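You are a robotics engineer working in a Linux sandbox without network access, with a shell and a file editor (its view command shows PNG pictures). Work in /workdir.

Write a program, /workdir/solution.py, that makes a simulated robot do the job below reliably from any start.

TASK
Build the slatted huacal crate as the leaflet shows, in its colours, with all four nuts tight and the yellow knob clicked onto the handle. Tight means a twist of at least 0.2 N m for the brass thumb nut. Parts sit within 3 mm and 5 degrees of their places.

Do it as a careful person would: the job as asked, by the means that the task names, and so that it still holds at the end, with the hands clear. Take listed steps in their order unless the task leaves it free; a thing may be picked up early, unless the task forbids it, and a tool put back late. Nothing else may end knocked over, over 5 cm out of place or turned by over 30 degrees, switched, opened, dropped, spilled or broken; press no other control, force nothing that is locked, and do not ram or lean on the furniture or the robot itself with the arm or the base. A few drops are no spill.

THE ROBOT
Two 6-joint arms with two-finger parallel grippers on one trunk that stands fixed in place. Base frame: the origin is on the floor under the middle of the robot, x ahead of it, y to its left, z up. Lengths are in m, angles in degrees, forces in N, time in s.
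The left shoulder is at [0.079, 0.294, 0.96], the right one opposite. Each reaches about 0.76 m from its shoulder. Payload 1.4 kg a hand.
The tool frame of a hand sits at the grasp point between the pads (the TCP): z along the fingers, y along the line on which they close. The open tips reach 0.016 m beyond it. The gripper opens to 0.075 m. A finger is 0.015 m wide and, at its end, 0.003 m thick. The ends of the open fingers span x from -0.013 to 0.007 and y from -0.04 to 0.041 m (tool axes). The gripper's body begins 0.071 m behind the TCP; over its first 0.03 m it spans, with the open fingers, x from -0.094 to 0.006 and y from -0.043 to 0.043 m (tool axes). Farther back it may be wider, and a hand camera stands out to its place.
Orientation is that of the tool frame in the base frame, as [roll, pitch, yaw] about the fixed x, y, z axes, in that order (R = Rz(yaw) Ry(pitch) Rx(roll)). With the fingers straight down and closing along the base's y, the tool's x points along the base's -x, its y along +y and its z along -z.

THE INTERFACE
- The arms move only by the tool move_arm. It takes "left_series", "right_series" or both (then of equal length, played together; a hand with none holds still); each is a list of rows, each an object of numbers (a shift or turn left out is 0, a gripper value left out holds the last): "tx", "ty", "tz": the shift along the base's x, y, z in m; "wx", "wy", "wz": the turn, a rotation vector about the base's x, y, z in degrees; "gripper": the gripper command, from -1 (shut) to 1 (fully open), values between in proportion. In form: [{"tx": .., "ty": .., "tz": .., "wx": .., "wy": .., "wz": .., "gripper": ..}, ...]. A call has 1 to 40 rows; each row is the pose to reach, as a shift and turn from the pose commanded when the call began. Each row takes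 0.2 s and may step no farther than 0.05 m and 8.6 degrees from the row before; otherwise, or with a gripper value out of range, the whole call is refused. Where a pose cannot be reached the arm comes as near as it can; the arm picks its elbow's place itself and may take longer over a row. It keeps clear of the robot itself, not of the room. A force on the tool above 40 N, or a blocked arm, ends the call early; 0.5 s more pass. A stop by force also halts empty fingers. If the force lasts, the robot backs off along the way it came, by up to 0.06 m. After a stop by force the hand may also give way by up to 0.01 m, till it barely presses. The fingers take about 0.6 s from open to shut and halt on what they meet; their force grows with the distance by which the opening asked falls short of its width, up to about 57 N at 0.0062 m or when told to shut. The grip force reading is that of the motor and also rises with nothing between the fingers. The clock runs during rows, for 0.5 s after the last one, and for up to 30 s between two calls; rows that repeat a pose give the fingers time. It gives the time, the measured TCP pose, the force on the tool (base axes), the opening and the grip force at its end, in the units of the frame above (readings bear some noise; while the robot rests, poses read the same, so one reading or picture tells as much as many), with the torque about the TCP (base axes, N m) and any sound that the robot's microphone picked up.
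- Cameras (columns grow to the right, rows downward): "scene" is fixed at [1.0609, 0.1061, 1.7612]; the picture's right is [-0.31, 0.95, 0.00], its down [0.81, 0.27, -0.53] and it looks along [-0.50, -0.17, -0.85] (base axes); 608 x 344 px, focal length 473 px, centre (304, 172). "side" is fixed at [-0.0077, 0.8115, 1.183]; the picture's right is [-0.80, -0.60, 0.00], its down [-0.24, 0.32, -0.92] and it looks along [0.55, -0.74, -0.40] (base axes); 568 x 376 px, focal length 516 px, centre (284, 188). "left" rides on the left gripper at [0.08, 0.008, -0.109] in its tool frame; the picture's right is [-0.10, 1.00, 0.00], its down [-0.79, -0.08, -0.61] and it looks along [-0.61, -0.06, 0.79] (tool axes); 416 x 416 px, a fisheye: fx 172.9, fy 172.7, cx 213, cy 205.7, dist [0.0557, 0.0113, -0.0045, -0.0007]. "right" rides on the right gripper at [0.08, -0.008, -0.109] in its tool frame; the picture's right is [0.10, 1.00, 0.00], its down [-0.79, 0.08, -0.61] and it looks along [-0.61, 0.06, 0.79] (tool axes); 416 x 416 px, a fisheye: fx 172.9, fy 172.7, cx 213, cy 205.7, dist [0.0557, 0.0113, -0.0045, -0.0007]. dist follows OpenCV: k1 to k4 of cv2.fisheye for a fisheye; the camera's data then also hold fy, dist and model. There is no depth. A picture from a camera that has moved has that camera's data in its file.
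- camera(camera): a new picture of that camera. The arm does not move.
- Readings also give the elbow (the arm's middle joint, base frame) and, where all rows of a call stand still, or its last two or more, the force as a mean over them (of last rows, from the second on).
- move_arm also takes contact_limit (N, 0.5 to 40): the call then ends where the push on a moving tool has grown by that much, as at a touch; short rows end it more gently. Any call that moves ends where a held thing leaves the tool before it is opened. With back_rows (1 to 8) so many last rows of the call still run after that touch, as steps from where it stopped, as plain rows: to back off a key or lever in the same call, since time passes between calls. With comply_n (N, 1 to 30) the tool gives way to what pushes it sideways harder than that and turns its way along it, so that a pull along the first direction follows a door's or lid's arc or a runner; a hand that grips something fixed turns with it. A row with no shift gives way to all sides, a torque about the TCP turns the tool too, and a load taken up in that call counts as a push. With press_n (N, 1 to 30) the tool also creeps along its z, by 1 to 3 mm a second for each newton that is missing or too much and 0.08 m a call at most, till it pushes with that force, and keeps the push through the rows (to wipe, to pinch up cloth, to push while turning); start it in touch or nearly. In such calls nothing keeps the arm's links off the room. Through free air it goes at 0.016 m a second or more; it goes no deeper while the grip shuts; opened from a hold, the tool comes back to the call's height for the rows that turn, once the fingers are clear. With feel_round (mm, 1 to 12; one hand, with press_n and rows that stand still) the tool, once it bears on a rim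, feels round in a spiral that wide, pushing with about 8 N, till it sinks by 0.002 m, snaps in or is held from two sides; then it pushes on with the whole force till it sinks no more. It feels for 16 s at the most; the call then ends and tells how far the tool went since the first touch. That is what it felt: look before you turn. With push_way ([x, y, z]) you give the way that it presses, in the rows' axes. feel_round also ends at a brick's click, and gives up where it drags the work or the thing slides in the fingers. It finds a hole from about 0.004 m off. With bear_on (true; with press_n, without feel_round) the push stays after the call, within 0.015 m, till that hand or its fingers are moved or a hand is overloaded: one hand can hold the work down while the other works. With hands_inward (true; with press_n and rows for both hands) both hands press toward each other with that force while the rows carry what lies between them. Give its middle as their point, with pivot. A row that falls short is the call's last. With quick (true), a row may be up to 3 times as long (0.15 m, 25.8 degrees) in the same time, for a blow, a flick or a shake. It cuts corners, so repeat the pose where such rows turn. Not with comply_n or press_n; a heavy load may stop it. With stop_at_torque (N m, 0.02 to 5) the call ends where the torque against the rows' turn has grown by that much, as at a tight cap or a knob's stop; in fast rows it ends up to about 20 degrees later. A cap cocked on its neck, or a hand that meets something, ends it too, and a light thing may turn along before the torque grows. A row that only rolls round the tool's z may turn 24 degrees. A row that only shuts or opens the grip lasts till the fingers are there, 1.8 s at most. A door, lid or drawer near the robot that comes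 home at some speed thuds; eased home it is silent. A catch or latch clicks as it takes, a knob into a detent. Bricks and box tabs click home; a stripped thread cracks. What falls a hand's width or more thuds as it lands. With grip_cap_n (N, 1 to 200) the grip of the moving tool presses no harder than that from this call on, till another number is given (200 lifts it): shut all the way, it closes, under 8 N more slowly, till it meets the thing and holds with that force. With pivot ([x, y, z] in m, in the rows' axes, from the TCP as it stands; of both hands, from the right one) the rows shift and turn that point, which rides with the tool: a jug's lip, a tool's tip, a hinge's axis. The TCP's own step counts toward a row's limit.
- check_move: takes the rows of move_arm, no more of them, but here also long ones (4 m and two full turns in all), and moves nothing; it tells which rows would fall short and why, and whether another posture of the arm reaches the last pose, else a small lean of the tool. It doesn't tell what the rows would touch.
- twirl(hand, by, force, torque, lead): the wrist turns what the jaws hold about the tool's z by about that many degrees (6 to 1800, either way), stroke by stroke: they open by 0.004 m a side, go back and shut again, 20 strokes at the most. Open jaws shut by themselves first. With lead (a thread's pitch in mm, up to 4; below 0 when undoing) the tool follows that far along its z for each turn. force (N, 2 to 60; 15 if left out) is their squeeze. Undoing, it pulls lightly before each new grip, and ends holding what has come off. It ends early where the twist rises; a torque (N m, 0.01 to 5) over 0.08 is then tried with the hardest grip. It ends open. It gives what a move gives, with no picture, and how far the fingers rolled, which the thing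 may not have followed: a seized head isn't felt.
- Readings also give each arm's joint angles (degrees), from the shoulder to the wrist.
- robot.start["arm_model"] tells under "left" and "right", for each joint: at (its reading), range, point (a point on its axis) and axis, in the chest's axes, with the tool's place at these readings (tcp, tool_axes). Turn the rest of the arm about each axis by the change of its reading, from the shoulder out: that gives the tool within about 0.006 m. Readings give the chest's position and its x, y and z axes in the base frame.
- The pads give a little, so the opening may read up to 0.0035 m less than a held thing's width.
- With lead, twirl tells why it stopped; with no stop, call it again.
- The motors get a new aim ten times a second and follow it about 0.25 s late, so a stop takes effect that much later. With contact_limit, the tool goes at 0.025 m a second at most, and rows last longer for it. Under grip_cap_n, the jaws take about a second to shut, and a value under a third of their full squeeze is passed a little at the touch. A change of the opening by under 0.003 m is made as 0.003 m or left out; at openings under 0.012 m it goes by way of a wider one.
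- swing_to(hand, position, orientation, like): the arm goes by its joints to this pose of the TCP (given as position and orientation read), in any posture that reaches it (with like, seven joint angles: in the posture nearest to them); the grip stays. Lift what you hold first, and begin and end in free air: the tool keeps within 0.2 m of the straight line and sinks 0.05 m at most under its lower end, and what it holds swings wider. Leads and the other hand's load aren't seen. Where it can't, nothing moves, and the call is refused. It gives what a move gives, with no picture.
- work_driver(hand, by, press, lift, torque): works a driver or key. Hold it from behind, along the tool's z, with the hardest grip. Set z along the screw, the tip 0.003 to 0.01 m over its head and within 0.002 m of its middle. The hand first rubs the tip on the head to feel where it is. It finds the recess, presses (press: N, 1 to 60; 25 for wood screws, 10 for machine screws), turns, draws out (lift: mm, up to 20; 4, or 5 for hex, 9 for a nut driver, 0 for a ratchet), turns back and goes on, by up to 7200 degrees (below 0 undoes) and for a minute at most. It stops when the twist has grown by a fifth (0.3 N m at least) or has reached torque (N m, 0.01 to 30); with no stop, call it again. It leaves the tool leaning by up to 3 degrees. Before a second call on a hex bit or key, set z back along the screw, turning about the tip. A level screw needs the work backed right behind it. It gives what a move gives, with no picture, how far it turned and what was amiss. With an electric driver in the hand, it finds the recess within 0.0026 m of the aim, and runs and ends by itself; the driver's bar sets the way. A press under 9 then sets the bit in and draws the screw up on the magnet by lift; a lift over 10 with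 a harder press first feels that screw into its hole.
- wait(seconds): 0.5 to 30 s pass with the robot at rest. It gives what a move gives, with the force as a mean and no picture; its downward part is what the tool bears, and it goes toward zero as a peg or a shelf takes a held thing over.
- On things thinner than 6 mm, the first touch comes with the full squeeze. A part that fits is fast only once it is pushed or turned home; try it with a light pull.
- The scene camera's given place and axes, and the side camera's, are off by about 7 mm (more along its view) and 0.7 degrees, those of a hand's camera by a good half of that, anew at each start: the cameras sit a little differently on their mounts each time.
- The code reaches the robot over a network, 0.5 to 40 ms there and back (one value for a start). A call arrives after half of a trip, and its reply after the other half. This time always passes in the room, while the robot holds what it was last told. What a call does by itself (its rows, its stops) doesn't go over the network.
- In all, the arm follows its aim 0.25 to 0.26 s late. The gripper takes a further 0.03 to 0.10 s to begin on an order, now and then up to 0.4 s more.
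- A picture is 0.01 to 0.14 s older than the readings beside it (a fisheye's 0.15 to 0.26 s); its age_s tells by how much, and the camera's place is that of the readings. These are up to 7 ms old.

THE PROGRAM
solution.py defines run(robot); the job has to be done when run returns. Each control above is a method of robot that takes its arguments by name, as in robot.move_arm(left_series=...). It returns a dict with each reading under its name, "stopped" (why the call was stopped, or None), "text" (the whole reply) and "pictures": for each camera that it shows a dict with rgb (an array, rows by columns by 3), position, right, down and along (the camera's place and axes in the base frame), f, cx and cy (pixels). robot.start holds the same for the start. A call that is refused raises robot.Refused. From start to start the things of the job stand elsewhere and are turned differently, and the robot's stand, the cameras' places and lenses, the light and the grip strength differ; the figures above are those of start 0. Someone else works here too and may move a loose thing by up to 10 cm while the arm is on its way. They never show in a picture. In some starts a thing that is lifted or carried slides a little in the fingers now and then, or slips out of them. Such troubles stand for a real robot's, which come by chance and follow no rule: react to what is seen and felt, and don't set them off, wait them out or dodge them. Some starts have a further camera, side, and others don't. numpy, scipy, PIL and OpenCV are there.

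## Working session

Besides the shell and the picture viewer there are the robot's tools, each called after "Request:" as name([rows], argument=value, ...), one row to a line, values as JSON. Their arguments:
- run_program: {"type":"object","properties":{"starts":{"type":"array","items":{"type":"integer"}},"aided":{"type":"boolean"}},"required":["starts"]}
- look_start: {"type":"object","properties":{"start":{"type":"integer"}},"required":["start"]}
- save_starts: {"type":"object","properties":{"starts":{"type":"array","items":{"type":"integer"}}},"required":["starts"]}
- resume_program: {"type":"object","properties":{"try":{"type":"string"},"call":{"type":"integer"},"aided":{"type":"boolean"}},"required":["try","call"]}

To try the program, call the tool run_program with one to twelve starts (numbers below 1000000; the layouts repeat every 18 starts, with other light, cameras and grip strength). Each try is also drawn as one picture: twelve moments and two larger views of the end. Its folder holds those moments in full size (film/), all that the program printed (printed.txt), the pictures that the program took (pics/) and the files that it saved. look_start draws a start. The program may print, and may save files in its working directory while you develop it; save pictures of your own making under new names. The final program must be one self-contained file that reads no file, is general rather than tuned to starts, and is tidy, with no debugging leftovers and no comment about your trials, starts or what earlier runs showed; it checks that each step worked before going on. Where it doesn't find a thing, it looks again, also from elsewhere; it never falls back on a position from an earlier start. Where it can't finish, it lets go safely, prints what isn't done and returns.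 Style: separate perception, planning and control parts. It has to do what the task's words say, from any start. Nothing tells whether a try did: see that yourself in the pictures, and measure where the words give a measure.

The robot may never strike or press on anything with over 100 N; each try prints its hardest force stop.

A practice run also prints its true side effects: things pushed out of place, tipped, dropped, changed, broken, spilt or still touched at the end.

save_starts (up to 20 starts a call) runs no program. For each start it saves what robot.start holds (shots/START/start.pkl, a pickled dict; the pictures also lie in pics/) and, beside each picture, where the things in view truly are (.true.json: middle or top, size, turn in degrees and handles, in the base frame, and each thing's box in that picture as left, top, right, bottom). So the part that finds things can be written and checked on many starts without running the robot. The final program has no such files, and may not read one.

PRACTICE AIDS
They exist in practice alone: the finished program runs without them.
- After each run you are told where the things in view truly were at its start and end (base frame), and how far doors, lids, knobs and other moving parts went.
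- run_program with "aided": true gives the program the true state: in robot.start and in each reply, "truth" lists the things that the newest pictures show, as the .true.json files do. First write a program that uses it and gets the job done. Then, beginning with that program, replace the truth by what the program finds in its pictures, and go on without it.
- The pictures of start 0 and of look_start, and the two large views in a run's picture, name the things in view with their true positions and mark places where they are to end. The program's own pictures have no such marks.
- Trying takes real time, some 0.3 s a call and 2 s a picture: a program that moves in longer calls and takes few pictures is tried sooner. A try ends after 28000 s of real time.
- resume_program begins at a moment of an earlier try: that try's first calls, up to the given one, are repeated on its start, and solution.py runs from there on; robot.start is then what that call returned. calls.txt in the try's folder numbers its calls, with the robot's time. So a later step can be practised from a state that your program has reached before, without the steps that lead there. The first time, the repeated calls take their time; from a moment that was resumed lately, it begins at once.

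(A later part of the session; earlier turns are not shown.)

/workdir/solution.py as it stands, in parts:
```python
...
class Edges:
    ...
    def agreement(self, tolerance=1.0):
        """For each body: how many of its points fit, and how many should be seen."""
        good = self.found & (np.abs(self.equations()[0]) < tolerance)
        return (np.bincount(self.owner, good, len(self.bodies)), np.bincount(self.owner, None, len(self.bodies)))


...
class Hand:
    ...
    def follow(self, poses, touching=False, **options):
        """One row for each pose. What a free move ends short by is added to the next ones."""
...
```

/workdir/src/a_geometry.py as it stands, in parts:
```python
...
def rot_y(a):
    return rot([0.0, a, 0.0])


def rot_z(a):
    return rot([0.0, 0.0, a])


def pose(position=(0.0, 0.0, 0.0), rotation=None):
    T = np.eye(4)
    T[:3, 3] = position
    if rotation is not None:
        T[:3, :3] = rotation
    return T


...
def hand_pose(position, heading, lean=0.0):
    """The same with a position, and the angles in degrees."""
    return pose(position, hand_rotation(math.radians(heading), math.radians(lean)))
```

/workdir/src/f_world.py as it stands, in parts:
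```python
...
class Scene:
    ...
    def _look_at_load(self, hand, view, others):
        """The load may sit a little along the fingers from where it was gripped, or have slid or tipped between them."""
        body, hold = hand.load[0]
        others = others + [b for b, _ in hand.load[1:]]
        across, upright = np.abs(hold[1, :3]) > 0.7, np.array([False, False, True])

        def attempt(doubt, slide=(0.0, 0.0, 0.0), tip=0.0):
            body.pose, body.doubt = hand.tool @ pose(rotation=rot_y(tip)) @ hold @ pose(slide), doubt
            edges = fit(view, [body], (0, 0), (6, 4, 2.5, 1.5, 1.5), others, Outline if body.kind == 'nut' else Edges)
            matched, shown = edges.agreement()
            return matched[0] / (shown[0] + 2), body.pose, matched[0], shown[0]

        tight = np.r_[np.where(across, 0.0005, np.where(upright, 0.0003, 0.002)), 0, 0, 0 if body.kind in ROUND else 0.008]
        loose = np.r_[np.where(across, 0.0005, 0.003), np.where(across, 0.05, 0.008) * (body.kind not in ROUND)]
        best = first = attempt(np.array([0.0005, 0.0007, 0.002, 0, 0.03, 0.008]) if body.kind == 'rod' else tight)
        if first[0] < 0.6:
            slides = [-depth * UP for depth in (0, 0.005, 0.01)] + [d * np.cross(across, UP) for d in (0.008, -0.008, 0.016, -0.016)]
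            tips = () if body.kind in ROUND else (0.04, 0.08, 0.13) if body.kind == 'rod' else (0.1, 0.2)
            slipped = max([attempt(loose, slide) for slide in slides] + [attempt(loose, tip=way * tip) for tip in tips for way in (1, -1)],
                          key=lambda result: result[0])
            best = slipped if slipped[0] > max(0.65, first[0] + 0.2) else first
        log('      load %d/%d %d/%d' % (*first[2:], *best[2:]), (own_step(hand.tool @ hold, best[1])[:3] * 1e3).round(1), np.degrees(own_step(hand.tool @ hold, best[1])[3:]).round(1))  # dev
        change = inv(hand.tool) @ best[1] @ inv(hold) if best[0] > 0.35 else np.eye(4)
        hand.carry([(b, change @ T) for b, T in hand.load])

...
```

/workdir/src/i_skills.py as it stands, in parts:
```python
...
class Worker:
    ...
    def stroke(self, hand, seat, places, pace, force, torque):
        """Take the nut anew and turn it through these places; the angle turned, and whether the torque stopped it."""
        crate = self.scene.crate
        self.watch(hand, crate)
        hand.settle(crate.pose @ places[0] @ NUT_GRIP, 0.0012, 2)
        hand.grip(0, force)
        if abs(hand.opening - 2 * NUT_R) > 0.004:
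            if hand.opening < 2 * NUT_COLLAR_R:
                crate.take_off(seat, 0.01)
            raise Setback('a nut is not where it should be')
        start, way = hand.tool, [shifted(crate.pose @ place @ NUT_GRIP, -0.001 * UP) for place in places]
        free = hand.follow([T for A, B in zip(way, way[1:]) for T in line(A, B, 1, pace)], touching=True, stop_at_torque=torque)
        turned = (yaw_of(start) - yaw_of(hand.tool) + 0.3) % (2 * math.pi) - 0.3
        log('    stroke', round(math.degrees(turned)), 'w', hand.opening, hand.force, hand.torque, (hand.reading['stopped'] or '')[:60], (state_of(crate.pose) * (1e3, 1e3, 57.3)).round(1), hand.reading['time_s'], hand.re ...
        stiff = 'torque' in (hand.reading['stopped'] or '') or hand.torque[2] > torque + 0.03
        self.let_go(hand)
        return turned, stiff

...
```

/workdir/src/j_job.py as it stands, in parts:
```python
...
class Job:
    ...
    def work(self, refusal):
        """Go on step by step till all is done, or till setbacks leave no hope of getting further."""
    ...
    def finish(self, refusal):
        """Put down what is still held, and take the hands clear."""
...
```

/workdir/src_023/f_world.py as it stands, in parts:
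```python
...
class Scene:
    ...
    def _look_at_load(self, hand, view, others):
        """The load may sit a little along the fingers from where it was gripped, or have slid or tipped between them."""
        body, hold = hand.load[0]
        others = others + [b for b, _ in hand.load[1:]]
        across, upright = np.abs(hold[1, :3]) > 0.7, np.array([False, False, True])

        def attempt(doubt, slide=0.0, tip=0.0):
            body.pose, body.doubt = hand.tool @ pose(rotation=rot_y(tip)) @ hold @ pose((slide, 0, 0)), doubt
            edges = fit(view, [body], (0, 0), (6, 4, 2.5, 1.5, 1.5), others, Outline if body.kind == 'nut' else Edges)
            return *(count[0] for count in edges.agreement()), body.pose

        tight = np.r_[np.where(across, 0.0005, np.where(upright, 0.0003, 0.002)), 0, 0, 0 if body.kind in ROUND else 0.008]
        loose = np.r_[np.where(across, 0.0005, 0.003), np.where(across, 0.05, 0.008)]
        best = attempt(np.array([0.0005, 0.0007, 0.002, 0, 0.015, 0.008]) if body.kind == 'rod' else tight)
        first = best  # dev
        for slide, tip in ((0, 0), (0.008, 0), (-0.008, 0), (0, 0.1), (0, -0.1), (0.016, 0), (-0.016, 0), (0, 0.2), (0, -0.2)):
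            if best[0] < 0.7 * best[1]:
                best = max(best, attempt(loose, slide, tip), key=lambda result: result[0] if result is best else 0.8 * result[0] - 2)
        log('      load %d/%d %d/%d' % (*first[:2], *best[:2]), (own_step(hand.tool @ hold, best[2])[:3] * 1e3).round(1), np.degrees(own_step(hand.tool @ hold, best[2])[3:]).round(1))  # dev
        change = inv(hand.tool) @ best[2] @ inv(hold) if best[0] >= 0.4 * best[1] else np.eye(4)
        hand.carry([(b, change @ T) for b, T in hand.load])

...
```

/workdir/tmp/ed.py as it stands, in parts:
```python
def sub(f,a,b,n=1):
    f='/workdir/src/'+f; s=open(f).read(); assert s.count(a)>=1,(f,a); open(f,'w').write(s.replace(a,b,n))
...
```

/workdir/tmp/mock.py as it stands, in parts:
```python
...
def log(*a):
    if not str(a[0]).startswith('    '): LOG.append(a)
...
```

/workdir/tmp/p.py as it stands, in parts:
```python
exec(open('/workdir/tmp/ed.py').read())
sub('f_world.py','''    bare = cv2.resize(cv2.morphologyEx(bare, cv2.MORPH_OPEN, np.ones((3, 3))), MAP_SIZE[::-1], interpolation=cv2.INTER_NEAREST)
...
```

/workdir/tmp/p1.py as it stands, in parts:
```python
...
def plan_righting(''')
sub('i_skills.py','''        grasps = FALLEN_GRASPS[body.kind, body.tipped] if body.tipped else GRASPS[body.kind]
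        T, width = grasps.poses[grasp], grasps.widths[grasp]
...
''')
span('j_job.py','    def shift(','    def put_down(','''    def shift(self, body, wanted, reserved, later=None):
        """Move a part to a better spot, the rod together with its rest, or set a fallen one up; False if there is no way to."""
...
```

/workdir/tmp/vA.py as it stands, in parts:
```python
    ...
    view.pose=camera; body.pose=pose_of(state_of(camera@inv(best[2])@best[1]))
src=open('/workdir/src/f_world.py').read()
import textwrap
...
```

```bash
cd /workdir; sed -n 1,62p src/a_geometry.py; sed -n 92,110p src/a_geometry.py; sed -n 200,322p src/g_plan.py; sed -n 396,515p src/g_plan.py; cat mk.sh; cat exp/base.py exp/run2.py exp/e13.py
```

```text
import contextlib
import functools
import itertools
import math

import cv2
import numpy as np
from numpy.linalg import inv, norm
from scipy.linalg import block_diag
from scipy.optimize import least_squares
from scipy.spatial.transform import Rotation

# --------------------------------------------------------------------------------------
# Geometry
# --------------------------------------------------------------------------------------

UP = np.array([0.0, 0.0, 1.0])


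def unit(v):
    v = np.asarray(v, float)
    return v / (norm(v, axis=-1, keepdims=True) + 1e-12)


def rot(vector):
    """Rotation matrix of a rotation vector (radians)."""
    return cv2.Rodrigues(np.asarray(vector, float).reshape(3, 1))[0]


def rotvec(matrix):
    R = matrix[:3, :3]
    axis = np.array([R[2, 1] - R[1, 2], R[0, 2] - R[2, 0], R[1, 0] - R[0, 1]]) / 2
    sine, cosine = math.sqrt(axis @ axis), (R.trace() - 1) / 2
    return axis * math.atan2(sine, cosine) / (sine + 1e-15) if cosine > -0.9 else Rotation.from_matrix(R).as_rotvec()


def rot_x(a):
    return rot([a, 0.0, 0.0])


def rot_y(a):
    return rot([0.0, a, 0.0])


def rot_z(a):
    return rot([0.0, 0.0, a])


def pose(position=(0.0, 0.0, 0.0), rotation=None):
    T = np.eye(4)
    T[:3, 3] = position
    if rotation is not None:
        T[:3, :3] = rotation
    return T


def apply(T, points):
    return np.asarray(points, float) @ T[:3, :3].T + T[:3, 3]


def shifted(T, shift):
    return pose(T[:3, 3] + shift, T[:3, :3])
    return np.stack([z.real, z.imag], -1)


def hand_rotation(heading, lean=0.0, bank=0.0):
    """Fingers down, camera behind; they lean forward along the heading and bank to its left."""
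    return rot_z(heading) @ rot_x(bank) @ rot_y(-lean) @ np.diag([-1.0, 1.0, -1.0])


def hand_pose(position, heading, lean=0.0):
    """The same with a position, and the angles in degrees."""
    return pose(position, hand_rotation(math.radians(heading), math.radians(lean)))
    costs = grasp_costs(hand.model, Room(scene, [body] + riders), body.pose @ grasps.poses, grasps.widths)
    return costs + grasps.costs + 5 * max(0.0, hand.model.distance(body.position) - 0.5)


def lowest_release(model, room, seat, grasp, width):
    """How far above its seat a slat held like this has to be let go, and the cost of the way there."""
    top = TABLE_Z + POST_TOP - seat[2, 3]
    lifts = np.r_[np.arange(0, top, 0.003), top + 0.012, top + 0.025]
    poses = np.array([shifted(seat @ grasp, UP * lift) for lift in lifts])
    cost = reach_costs(model, poses[[0, -1]]).max()
    if not np.isfinite(cost):
        return 0.0, cost
    blocked = np.flatnonzero(~room.fits_hand(poses, width + PLAY_NARROW))
    drop = lifts[blocked[-1]] + 0.003 if len(blocked) else 0.0
    return drop, cost + 40 * drop if drop < min(0.035, top - 0.02) or not len(blocked) else np.inf


NUT_GRIP = Grasps.at(0, 0.004, 0, 18)
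NUT_SEATS = [pose(post + UP * (POST_TOP - THREAD)) for post in POSTS]
STARTED_NUTS = [shifted(seat, NUT_TRAVEL * UP) for seat in NUT_SEATS]


def plan_stroke(model, crate, seat, grasp):
    """Places of a nut, 4 degrees apart, in the longest clockwise turn that the arm can make with this grasp."""
    middle = model.bearing(apply(crate.pose, seat[:3, 3])) - yaw_of(crate.pose)
    places = np.array([seat @ pose(rotation=rot_z(middle + a)) for a in np.radians(np.arange(120, -121, -4))])
    joints = model.joints(np.array([pose(lift * UP) @ crate.pose @ places @ grasp for lift in (0, THREAD + 0.012)]))
    reached = ((model.chain.margin(joints) > 0.8 * JOINT_MARGIN) & (joints[..., 2] > WELL_BENT)).all(0)
    runs = [list(run) for good, run in itertools.groupby(range(len(places)), reached.__getitem__) if good]
    return places[max(runs, key=len, default=[])]


ROD_SEATS = [turn @ pose((ROD_L / 2 - HEAD_L - LUG_FACE, 0, EYE_HEIGHT - ROD_Z)) for turn in (np.eye(4), HALF_TURN)]
KNOB_SEAT = inv(ROD_SEATS[0]) @ pose((LUG_FACE, 0, EYE_HEIGHT), [(0, 0, 1), (0, -1, 0), (1, 0, 0)])
SPIGOT = ROD_L - HEAD_L - 2 * LUG_FACE
LUG_GRIPS = [place @ turn @ Grasps.at(0, LUG_TOP - 0.02, 90, lean)
             for place in slat_places(len(LAYERS) - 1) for turn in (np.eye(4), HALF_TURN) for lean in (18, 25, 32)]


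def sliding_cost(model, seat, kind, hold, length):
    """What it costs to bring a part to its seat along its axis from this far away."""
    back = leads(kind)[1][:, 2]
    return reach_costs(model, np.array([seat @ pose(gap * back) @ inv(hold) for gap in np.linspace(0, length, 5)])).max()


def round_hold(grasp):
    """The pose of a round part in the tool's frame, turned about its own axis to face as the hand does."""
    return inv(grasp) @ pose(rotation=rot_z(math.atan2(-grasp[0, 1], grasp[1, 1])))


def plan_lug_grasp(hand, scene):
    """A tool pose, in the crate's frame, that takes the nearer lug from outside."""
    poses = scene.crate.pose @ np.array(LUG_GRIPS)
    costs = np.maximum(reach_costs(hand.model, poses), reach_costs(hand.model, backed(poses, HOVER)))
    costs += [10 * hand.model.distance(T[:3, 3]) + T[2, 0] for T in backed(poses, HOVER)]
    if not np.isfinite(costs.min()):
        raise Setback('the crate is out of reach')
    return LUG_GRIPS[costs.argmin()]


# --------------------------------------------------------------------------------------
# Planning: places to put things down
# --------------------------------------------------------------------------------------

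def free_spots(scene, body, without, reserved):
    """Poses on the table at which the body would lie clear of everything and outside the reserved area."""
    taken = (height_map([b for b in scene.bodies if b not in without]) > 0) | scene.clutter | reserved
    taken = cv2.dilate(taken.astype(np.uint8), disc(0.02)) | cv2.dilate((~scene.table).astype(np.uint8), disc(0.014))
    footprint = np.vstack([apply(inv(body.pose) @ b.pose, outline_points(b.shape)) for b in without])
    footprint = np.unique(np.round(footprint * (1, 1, 0) / 0.004), axis=0) * 0.004
    x, y = np.mgrid[0.22:0.64:0.02, -0.64:0.65:0.02].reshape(2, -1)
    centres = np.column_stack([x, y, np.full(len(x), TABLE_Z)])
    centres = centres[taken[cells(centres)] == 0]
    spots = []
    for yaw in np.arange(24) * math.pi / 12:
        R = rot_z(yaw)
        spots += [pose(p, R) for p in centres[~taken[cells(centres[:, None] + footprint @ R.T)].any(1)]]
    return np.array(spots).reshape(-1, 4, 4)


def later_room(scene, crate_pose):
    """The room once the crate is built, give or take a little, and the loose parts are gone."""
    shape = Shape()
    shape.box((0, 0, 0.08), (2 * POST_X + 0.05, 2 * POST_Y + 0.05, 0.16), 'wood')
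    return Room(scene, scene.bodies, [Body('floor', crate_pose, shape.done())])


def boxed_in(hands, room, body):
    """Whether no hand can get at a part."""
    grasps = grasps_of(body)
    return not any(np.isfinite(grasp_costs(hand.model, room, body.pose @ grasps.poses, grasps.widths)).any() for hand in hands)


def plan_relay(scene, hands, body, wanted, reserved, later=None):
    """A hand, a grasp and a spot, so that afterwards one of the wanted (hand, tool pose, width) can take the body.

    Where there is no such spot, one that is nearer to a hand that is wanted."""
    grasps = grasps_of(body)
    moved = [body] + (scene.of_kind('rod') if body.kind == 'rest' else [])
    room, spots = Room(scene, moved), free_spots(scene, body, moved, reserved)
    if not len(spots):
        return None
    homes = np.array([hand.model.chain.base[:2] + (0.34, 0) for hand in {hand for hand, _, _ in wanted}])
    away = norm(spots[:, None, :2, 3] - homes, axis=2).min(1)
    onward = np.array([reach_costs(hand.model, spots @ T) for hand, T, _ in wanted])
    must_leave = reserved[cells(apply(body.pose, body.shape.edges[:, :3]))].any() or later is not None
    progress = must_leave | (away < norm(body.position[:2] - homes, axis=1).min() - 0.04)
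    worth = np.minimum(onward.min(0), np.where(progress, 5, np.inf)) + 3 * away + norm(spots[:, :2, 3] - body.position[:2], axis=1)
    options = []
    for hand in hands:
        costs = pick_costs(hand, scene, body)
        for g in np.argsort(costs)[:8]:
            total = costs[g] + worth + reach_costs(hand.model, spots @ grasps.poses[g])
            options += [(total[s], hand, g, s) for s in np.argsort(total)[:300] if np.isfinite(total[s])]
    for _, hand, g, s in sorted(options, key=lambda option: option[0]):
        needs = [(room, hand, grasps.poses[g], grasps.widths[g])]
        if np.isfinite(onward[:, s].min()):
            needs += [(r, *wanted[onward[:, s].argmin()]) for r in (room, later) if r]
        if all(np.isfinite(grasp_costs(h.model, r, (spots[s] @ T)[None], np.array([w]))[0]) for r, h, T, w in needs):
            return hand, g, spots[s]
    return None


# --------------------------------------------------------------------------------------
# Planning: dragging things over the table
# --------------------------------------------------------------------------------------

POST_GRIP_Z = 0.078


def dragged(states, handles, shifts, gyration, steps=8):
    """States (x, y, yaw) that a thing passes when a point of it is pulled straight and it turns freely about that point."""
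    x, y, yaw = np.moveaxis(np.asarray(states, float), -1, 0)
    r = (handles[..., 0] + 1j * handles[..., 1]) * np.exp(1j * yaw)
    point, step = x + 1j * y + r, (shifts[..., 0] + 1j * shifts[..., 1]) / steps
    path = []
    for _ in range(steps):
        turn = (r.conjugate() * step).imag / (gyration ** 2 + np.abs(r) ** 2)
        point, r, yaw = point + step, r * np.exp(1j * turn), yaw + turn
        path.append(np.stack([(point - r).real, (point - r).imag, yaw], -1))
    return np.stack(path, -2)


def rim(half_length, half_width):
    corners = [(half_length, half_width, 0), (-half_length, half_width, 0), (-half_length, -half_width, 0), (half_length, -half_width, 0)]
    return np.vstack([spread(a, b, 0.018) for a, b in zip(corners, corners[1:] + corners[:1])])


DECK_OUTLINE = rim(POST_X + DECK_RIM, POST_Y + DECK_RIM)


def station_miss(states, station):
    """How far the floor is from its station, in units of what is allowed."""
    return np.maximum(norm(states[..., :2] - station[:2], axis=-1) / 0.012,
                      np.abs(wrap(states[..., 2] - station[2], math.pi)) / 0.09)


def plan_floor_strokes(scene, hands, station):
    """Series of pulls at the posts that bring the floor to its station, best first: (post, shift, states passed) each."""
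    in_the_way = cv2.dilate((height_map(scene.loose) > 0).astype(np.float32), disc(0.004))
    in_the_way += 30 * (scene.clutter | ~scene.table)
    bases = np.array([hand.model.chain.base[:2] for hand in hands])
    post, angle, length = (a.ravel() for a in np.meshgrid(range(4), np.arange(24) * math.pi / 12, (0.012, 0.025, 0.04, 0.06, 0.09, 0.12, 0.16)))
    shifts = length[:, None] * np.column_stack([np.cos(angle), np.sin(angle)])
    beam, done = [(0.0, state_of(scene.crate.pose), [])], []
    for _ in range(6):
        options = []
        for spent, state, strokes in beam:
            paths = dragged(state, POSTS[post], shifts, 0.1)
            start = placed(state, POSTS)[post]
            reach = np.maximum(*(norm(p[:, None] - bases, axis=2) for p in (start, start + shifts))).min(1)
            cost = spent + 1 + 3 * length + 30 * np.maximum(reach - 0.53, 0) + np.where(reach > 0.58, np.inf, 0)
            cost += 0.1 * in_the_way[cells(placed(paths[:, 1::2], DECK_OUTLINE))].sum((1, 2))
            ends = paths[:, -1]
            left = 25 * norm(ends[:, :2] - station[:2], axis=1) + 2.5 * np.abs(wrap(ends[:, 2] - station[2], math.pi))
            options += [(cost[k] + left[k], cost[k], ends[k], strokes + [(post[k], shifts[k], paths[k])]) for k in np.argsort(cost + left)[:40]]
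        options.sort(key=lambda option: option[0])
        done += [o for o in options if station_miss(o[2], station) < 0.7]
        distinct = {tuple(np.round(o[2] / (0.015, 0.015, 0.12))): o for o in options[::-1] if station_miss(o[2], station) >= 0.7}
        beam = [o[1:] for o in sorted(distinct.values(), key=lambda option: option[0])[:25]]
    return [o[3] for o in sorted(done, key=lambda option: option[0]) + options if np.isfinite(o[0])]


def plan_post_pull(scene, hands, post, shift, states):
    """A hand and its tool pose at the post, from where it can make this pull."""
    point = apply(scene.crate.pose, POSTS[post] + UP * POST_GRIP_Z)
    without_post = cv2.circle(np.ones(MAP_SIZE, np.uint8), tuple(int(c) for c in cells(point)[::-1]), 12, 0, -1) == 0
    rooms = [Room(scene), Room(scene, [scene.crate], [Body('floor', pose_of(states[-1]))])]
    rooms[0].heights[:, without_post] = TABLE_Z + DECK_TOP
    rooms[1].heights[:, np.roll(without_post, np.rint(shift / MAP_CELL).astype(int), (0, 1))] = TABLE_Z + DECK_TOP
    options = []
    for hand in hands:
        bearing = math.degrees(hand.model.bearing(point + np.r_[shift, 0] / 2))
        turns = [(turn, lean) for turn in (0, 20, -20, 40, -40, 60, -60) for lean in (15, 25, 35)]
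        poses = np.array([hand_pose(point, bearing + turn, lean) for turn, lean in turns])
        costs = np.array([abs(turn) / 200 + abs(lean - 25) / 100 for turn, lean in turns]) + hand.model.distance(point)
        for room, moved in zip(rooms, (poses, poses + pose(np.r_[shift, 0]) - np.eye(4))):
            costs += grasp_costs(hand.model, room, moved, np.full(len(poses), 0.02))
        options.append((costs.min(), hand, poses[costs.argmin()]))
    cost, hand, T = min(options, key=lambda option: option[0])
    return (hand, T) if np.isfinite(cost) else None


def plan_finger_drag(scene, hands, body):
    """A hand, its tool pose with the shut fingertips in a hole of a far slat, and a pull that brings the slat nearer."""
    room = Room(scene, [body])
    half = body.shape.holes[0][0][0]
    outline = rim(half + SLAT_END, SLAT_W / 2)
    options = []
    for hand, end in itertools.product(hands, (half, -half)):
        point = apply(body.pose, (end, 0, SLAT_H))
        bearing = hand.model.bearing(point)
        for lean, roll, turn in itertools.product((25, 35, 45, 52, 60), (0, 60, -60, 90, -90), (0, 20, -20)):
            R = hand_pose(point, math.degrees(bearing) + turn, lean)[:3, :3] @ rot_z(math.radians(roll))
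            corners = TIP_CORNERS @ R.T
            T = pose(point - corners[corners[:, 2].argmin()], R)
            cost = float(reach_costs(hand.model, T)) + lean / 100 + abs(roll) / 200 + abs(turn) / 100
            if np.isfinite(cost) and room.fits_hand(np.array([shifted(T, -0.004 * UP), backed(T, 0.02), backed(T, HOVER)]), 0.0).all():
                options.append((cost + 3 * hand.model.distance(point), hand, end, T))
    if not options:
        return None
    _, hand, end, T = min(options, key=lambda option: option[0])
    angle, length = (a.ravel() for a in np.meshgrid(hand.model.bearing(T[:3, 3]) + np.radians(np.arange(110, 251, 10)), np.arange(0.04, 0.17, 0.02)))
    shifts = length[:, None] * np.column_stack([np.cos(angle), np.sin(angle)])
    paths = dragged(state_of(body.pose), np.array([end, 0]), shifts, half / 2)
    crowding = (room.heights[2][cells(placed(paths, outline))] > TABLE_Z + 0.02).mean(2)
    grasps = GRASPS[body.kind]
    costs = 3 * length + 3 * crowding.mean(1) + 10 * crowding[:, -1]
    for k, shift in enumerate(shifts):
        way = line(T, shifted(T, np.r_[shift, 0]), 0.01, 1)
        poses = pose_of(paths[k, -1]) @ grasps.poses
        if room.fits_hand(way, 0.0).all() and np.isfinite(reach_costs(hand.model, way).max()):
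            costs[k] += min(3 + 10 * hand.model.distance(way[-1, :3, 3]), (grasps.costs + grasp_costs(hand.model, room, poses, grasps.widths)).min())
        else:
            costs[k] = np.inf
    k = costs.argmin()
    return (hand, T, np.r_[shifts[k], 0], paths[k, -1]) if np.isfinite(costs[k]) else None
#!/bin/bash
# usage: mk.sh files... -> solution.py
cd /workdir; cat "$@" > solution.py; python3 -m py_compile solution.py

import pickle, time, os
np.set_printoptions(precision=4, suppress=True, linewidth=170)
class Rec:
    """development recorder"""
    def __init__(self, robot):
        self._r=robot; self.start=robot.start; self.Refused=robot.Refused; self.n=0
        self.f=open('log.pkl','wb'); self._put('start',{},robot.start)
    def _put(self,name,kw,r):
        r=dict(r); r['pictures']={c:dict({k:v for k,v in p.items() if k!='rgb'},png=cv2.imencode('.png',p['rgb'])[1]) for c,p in r.get('pictures',{}).items()}
        pickle.dump((self.n,name,kw,r),self.f); self.f.flush()
    def __getattr__(self,name):
        fn=getattr(self._r,name)
        def call(**kw):
            r=fn(**kw); self.n+=1; self._put(name,kw,r); return r
        return call

_logf=open('dev.txt','w')
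def log(*a): print(*a,file=_logf); _logf.flush()

import traceback, glob
exec_src=None
def dump_state(job, robot):
    sc = job.scene; B = sc.bodies
    d = dict(hands=[dict(errors=h.model.errors, drift=h.model.drift, lag=h.lag, mount=h.mount, aim=h.aim, reading={k: v for k, v in h.reading.items() if k != 'pictures'},
                         grasp=h.grasp, shut=h.shut, load=[(B.index(b), T) for b, T in h.load]) for h in job.hands],
             bodies=[(b.kind, b.pose) for b in B], parts=sc.crate.parts, table=np.packbits(sc.table), clutter=np.packbits(sc.clutter),
             away=[h.side for h in job.worker.away],
             extra={k: v for k, v in vars(job).items() if k not in ('hands', 'scene', 'worker')})
    pickle.dump(d, open('state_%d.pkl' % robot.n, 'wb'))
def load_state(robot, path):
    d = pickle.load(open(path, 'rb')); hands = []
    un = lambda a: np.unpackbits(a).reshape(MAP_SIZE) > 0
    sc = Scene([Body(k, T) for k, T in d['bodies']], un(d['table']), un(d['clutter']))
    for k, T in d['parts']: sc.crate.add(k, T)
    for side, s in zip(('left', 'right'), d['hands']):
        h = Hand.__new__(Hand); h.robot, h.side, h.model = robot, side, ArmModel(side)
        h.model.set_errors(s['errors']); h.model.drift = s['drift']; h.lag, h.mount, h.aim, h.reading = s['lag'], s['mount'], s['aim'], s['reading']
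        h.load = [(sc.bodies[i], T) for i, T in s['load']]; h.grasp = s.get('grasp'); h.shut = s.get('shut', bool(h.load)); hands.append(h)
    job = Job(hands, sc); job.worker.away = [h for h in hands if h.side in d['away']]
    vars(job).update(d['extra'])
    return job
_run, _step = run, Job.step
def step(job):
    robot = job.hands[0].robot
    dump_state(job, robot); log('== step call', robot.n, 'cpu', round(time.process_time()), 't', max(h.reading['time_s'] for h in job.hands))
    Job.last = job
    if robot.n > MAXCALLS: return False
    return _step(job)
Job.step = step
def run(robot):
    robot = Rec(robot)
    try:
        if robot.start['time_s'] > 1:
            robot.n = RESUME[1]; job = load_state(robot, '/workdir/runs/%s/state_%d.pkl' % RESUME)
            job.work(robot.Refused); job.finish(robot.Refused); print('left:', [name for name, _ in job.tasks()][:1])
        else:
            _run(robot)
    except Exception:
        log(traceback.format_exc()); print(traceback.format_exc()[-400:])
    job = Job.last; dump_state(job, robot); log('== end call', robot.n); print('calls', robot.n)
    robot.camera(camera='scene')
MOST_SETBACKS=6; MAXCALLS=2400; RESUME=None
```

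```bash
cd /workdir; grep -n "hand_rotation" src/*.py tmp/mock.py exp/e1[356].py; python3 - <<'E'
exec(open('/workdir/tmp/ed.py').read())
s=open('/workdir/src/a_geometry.py').read()
a=s.index('def hand_rotation')
s=s[:a]+'''def hand_pose(position, heading, lean=0.0):
    """Fingers down, camera behind; they lean forward along the heading. Angles in degrees."""
    return pose(position, rot_z(math.radians(heading)) @ rot_y(-math.radians(lean)) @ np.diag([-1.0, 1.0, -1.0]))
'''
s='''"""Builds the slatted huacal crate: slats onto the floor's posts, four nuts, the handle rod and its knob.

The hands' cameras first survey the table and calibrate both arms. From then on every picture is fitted with the
shapes of the parts, which tells where the hand, its load and the parts truly are. Each step is planned from that,
carried out and checked; after a setback the robot looks again and plans anew.
"""
'''+s
open('/workdir/src/a_geometry.py','w').write(s)
sub('f_world.py','''            matched, shown = edges.agreement()
            return matched[0] / (shown[0] + 2), body.pose, matched[0], shown[0]
''','''            (matched,), (shown,) = edges.agreement()
            return matched / (shown + 2), body.pose
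''')
sub('f_world.py','''        best = first = attempt(np.array''','''        best = attempt(np.array''')
sub('f_world.py','''        if first[0] < 0.6:''','''        if best[0] < 0.6:''')
sub('f_world.py','''            slipped = max([attempt(loose, slide) for slide in slides] + [attempt(loose, tip=way * tip) for tip in tips for way in (1, -1)],
                          key=lambda result: result[0])
            best = slipped if slipped[0] > max(0.65, first[0] + 0.2) else first
        log('      load %d/%d %d/%d' % (*first[2:], *best[2:]), ''','''            slips = [attempt(loose, slide) for slide in slides] + [attempt(loose, tip=way * tip) for tip in tips for way in (1, -1)]
            slipped = max(slips, key=lambda result: result[0])
            if slipped[0] > max(0.65, best[0] + 0.2):
                log('      slipped from %.2f' % best[0])  # dev
                best = slipped
        log('      load %.2f' % best[0], ''')
sub('i_skills.py','''        free = hand.follow([T for A''','''        hand.follow([T for A''')
sub('j_job.py','''    try:
        job.work(robot.Refused)
    finally:
        job.finish(robot.Refused)
''','''    try:
        job.work(robot.Refused)
    except Exception as error:
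        log(traceback.format_exc())  # dev
        print(f'Stopped by an error: {error!r}')
    job.finish(robot.Refused)
''')
E
cat > final.sh <<'E'
#!/bin/bash
cd /workdir; mkdir -p final; cat src/[a-j]_*.py | grep -v '# dev$' | python3 -c "
import sys,re
s=sys.stdin.read()
s=re.sub(r'\n+(# -{20,}\n# [^-\n][^\n]*\n# -{20,}\n)\n+',lambda m:'\n\n\n'+m.group(1)+'\n',s)
s=re.sub(r'\n{4,}','\n\n\n',s)
sys.stdout.write(s)" > final/solution.py; python3 -m py_compile final/solution.py; wc final/solution.py
E
chmod +x final.sh; ./final.sh; cat > tmp/unused.py <<'E'
import ast,re,sys
src=open('/workdir/final/solution.py').read(); t=ast.parse(src)
loads={}
for n in ast.walk(t):
    if isinstance(n,ast.Name) and isinstance(n.ctx,ast.Load): loads[n.id]=loads.get(n.id,0)+1
    if isinstance(n,ast.Attribute) and isinstance(n.ctx,ast.Load): loads[n.attr]=loads.get(n.attr,0)+1
for n in ast.walk(t):
    if isinstance(n,(ast.FunctionDef,ast.ClassDef)) and n.name not in loads and not n.name.startswith('__'): print('unused def',n.name)
    if isinstance(n,ast.Attribute) and isinstance(n.ctx,ast.Store) and n.attr not in loads: print('unused attr',n.attr,n.lineno)
    if isinstance(n,ast.FunctionDef):
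        l={m.id for m in ast.walk(n) if isinstance(m,ast.Name) and isinstance(m.ctx,ast.Load)}
        for m in ast.walk(n):
            if isinstance(m,ast.Name) and isinstance(m.ctx,ast.Store) and m.id not in l and m.id!='_': print('unused local',n.name,m.id)
        for a in n.args.args:
            if a.arg not in l and a.arg!='self': print('unused arg',n.name,a.arg)
for n in t.body:
    if isinstance(n,ast.Assign):
        for m in ast.walk(n):
            if isinstance(m,ast.Name) and isinstance(m.ctx,ast.Store) and m.id not in loads: print('unused const',m.id)
import builtins
defined={m.id for m in ast.walk(t) if isinstance(m,ast.Name) and isinstance(m.ctx,ast.Store)}|{n.name for n in ast.walk(t) if isinstance(n,(ast.FunctionDef,ast.ClassDef))}|{a.arg for a in ast.walk(t) if isinstance(a,ast.arg)}|{(a.asname or a.name) for a in ast.walk(t) if isinstance(a,ast.alias)}|set(dir(builtins))|{h.name for h in ast.walk(t) if isinstance(h,ast.ExceptHandler)}
print('undefined',{m.id for m in ast.walk(t) if isinstance(m,ast.Name)}-defined)
print('long',[(i+1,len(l)) for i,l in enumerate(src.split('\n')) if len(l)>135])
E
python3 tmp/unused.py; python3 -m pyflakes final/solution.py 2>&1 | head -3
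```

```text
src/a_geometry.py:95:def hand_rotation(heading, lean=0.0, bank=0.0):
src/a_geometry.py:102:    return pose(position, hand_rotation(math.radians(heading), math.radians(lean)))
  2854  17158 141319 final/solution.py
unused def on_plane
unused arg __init__ others
undefined set()
long [(1164, 140), (1363, 136), (1448, 141), (1524, 138), (1727, 137), (1730, 145), (1781, 138), (1799, 144), (1812, 144), (1859, 149), (1869, 149), (2128, 136), (2661, 139), (2693, 136), (2753, 137), (2782, 137)]
python3.13: No module named pyflakes
```

```bash
cd /workdir; awk 'length>128{print FILENAME":"FNR": "$0}' src/*.py | grep -v '# dev$' | cut -c5-; awk 'length>120' final/solution.py | wc -l
```

```text
c_parts.py:173: FALLEN = {(kind, quarters): fallen_shape(kind, quarters) for kind in LAYERS + ROUND for quarters in range(1, 2 + (kind in ROUND))}
e_detect.py:57:     inside = grid(np.linspace(0.01 - half, half - 0.01, 10), (0.004, -0.004)) + grid((half + 0.007, -half - 0.007), (0.005, -0.005))
f_world.py:145:     bare, wide = (cv2.resize(cv2.morphologyEx(bare, cv2.MORPH_OPEN, np.ones((size, size))), MAP_SIZE[::-1], interpolation=cv2.INTER_NEAREST)
f_world.py:304:             slides = [-depth * UP for depth in (0, 0.005, 0.01)] + [d * np.cross(across, UP) for d in (0.008, -0.008, 0.016, -0.016)]
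f_world.py:306:             slips = [attempt(loose, slide) for slide in slides] + [attempt(loose, tip=way * tip) for tip in tips for way in (1, -1)]
f_world.py:352:     own, behind = ((hues(view.sample(uv)) == hues(cast(view.pose[:3, 3], view.rays(uv), group)[2])).sum() for group in ([body], others))
g_plan.py:44:     below = [spread(c - half * axis, c + half * axis, 0.006) - r * UP * (1 - abs(axis[2])) for c, axis, r, half, *_ in shape.cylinders]
g_plan.py:84:     return next((T for least in (JOINT_MARGIN / 2, model.margin(start) - 0.03) for T, margin in zip(poses, margins) if margin > least), None)
g_plan.py:90:     return first_in_range(model, [shifted(T, outward * shift + lift) for shift in sorted(np.arange(-0.16, 0.1, 0.02), key=abs)], T)
g_plan.py:160:     grasps['rod'] = [(Grasps.at((HEAD_L - ROD_L) / 2 - 0.006, ROD_Z - 0.008, 0, lean), 2 * HEAD_R, abs(lean - 39) / 30) for lean in LEANS]
g_plan.py:307:     worth = np.minimum(onward.min(0), np.where(progress, 5, np.inf)) + 3 * away + norm(spots[:, :2, 3] - body.position[:2], axis=1)
g_plan.py:330:             cost = reach_costs(hand.model, T) + 10 * lift + abs(turn) / 200 + abs(lean - 15) / 100 + hand.model.distance(body.position)
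g_plan.py:351:     return [(hand, T, width) for hand in hands for T, width in zip(grasps.poses, grasps.widths) if any(releases(body, T, width))]
g_plan.py:357:     lying = np.array([body.pose @ pose(rotation=rot_z(a)) for a in np.radians(np.arange(0, 360, 15 if body.tipped == 2 else 360))])
g_plan.py:363:         worth = 3 * norm(spots[:, :2, 3] - hand.model.chain.base[:2] - (0.34, 0), axis=1) + norm(spots[:, :3, 3] - body.position, axis=1)
g_plan.py:366:             options += [(total[s], hand, lying[costs.argmin()], g, spots[s] @ release) for s in np.argsort(total)[:200] if np.isfinite(total[s])]
g_plan.py:388:                     options.append((5 * shift + reach_costs(hand.model, np.r_[poses, backed(poses, HOVER)]).max(), hand, grasp, goal))
g_plan.py:417:     corners = [(half_length, half_width, 0), (-half_length, half_width, 0), (-half_length, -half_width, 0), (half_length, -half_width, 0)]
g_plan.py:435:     post, angle, length = (a.ravel() for a in np.meshgrid(range(4), np.arange(24) * math.pi / 12, (0.012, 0.025, 0.04, 0.06, 0.09, 0.12, 0.16)))
g_plan.py:448:             options += [(cost[k] + left[k], cost[k], ends[k], strokes + [(post[k], shifts[k], paths[k])]) for k in np.argsort(cost + left)[:40]]
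g_plan.py:451:         distinct = {tuple(np.round(o[2] / (0.015, 0.015, 0.12))): o for o in options[::-1] if station_miss(o[2], station) >= 0.7}
g_plan.py:490:             if np.isfinite(cost) and room.fits_hand(np.array([shifted(T, -0.004 * UP), backed(T, 0.02), backed(T, HOVER)]), 0.0).all():
g_plan.py:495:     angle, length = (a.ravel() for a in np.meshgrid(hand.model.bearing(T[:3, 3]) + np.radians(np.arange(110, 251, 10)), np.arange(0.04, 0.17, 0.02)))
g_plan.py:505:             costs[k] += min(3 + 10 * hand.model.distance(way[-1, :3, 3]), (grasps.costs + grasp_costs(hand.model, room, poses, grasps.widths)).min())
i_skills.py:10: SECOND_SURVEY = (((0.44, 0.40, 0.88), 40, 15), ((0.46, 0.22, 0.95), -10, 15), ((0.30, 0.30, 0.90), 0, 0), ((0.42, 0.56, 0.90), 60, 25))
i_skills.py:90:         wide = Room(self.scene, load).fits_hand(np.array([backed(body.pose @ T, d) for d in (0, 0.015, 0.03)]), width + PLAY_WIDE).all()
i_skills.py:402:         """Try the knob here and there till it goes onto the rod's tip; the pictures tell, for the crate may give way instead."""
i_skills.py:491:         for specs, hand in itertools.product((SURVEY, SECOND_SURVEY), sorted(self.hands, key=lambda hand: hand not in self.away)):
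i_skills.py:525:     return [displaced(T, size * np.r_[math.sin(a) * rot_z(0.18 * a)[:, 0], 0, 0, 4.4 * math.sin(0.69 * a)]) for a in phases] + [T]
j_job.py:31:     calibration.by_edges([[b for b in bodies if norm(b.position - shot.view.pose[:3, 3]) < 0.5] for shot in shots], (6, 4, 3, 2, 1.5))
j_job.py:110:         costs = costs[best] + grasp_costs(hand.model, Room(self.scene, load), poses[best], np.full(len(best), hand.opening + 0.002))
j_job.py:132:                     or not pull and b.kind != 'rest' and norm(b.position[:2] - self.station[:2]) < 0.22 and boxed_in(self.hands, later, b)]
j_job.py:165:         wanted = [(h, grasps.poses[g], grasps.widths[g]) for hand in self.hands for _, h, g, _ in [o for o in best if o[1] is hand][:6]]
j_job.py:225:         options = [(sliding_cost(hand.model, crate.pose @ rod_seat @ KNOB_SEAT, 'knob', round_hold(T), SPIGOT + 0.03), hand, g, rod_seat)
j_job.py:243:                    for g, cost in enumerate(grasp_costs(hand.model, room, home @ grasps.poses, grasps.widths)) if np.isfinite(cost)]
j_job.py:254:                 yield f'layer {layer + 1} of the slats', functools.partial(self.add_slat, kind, places + [T @ HALF_TURN for T in places])
81
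```

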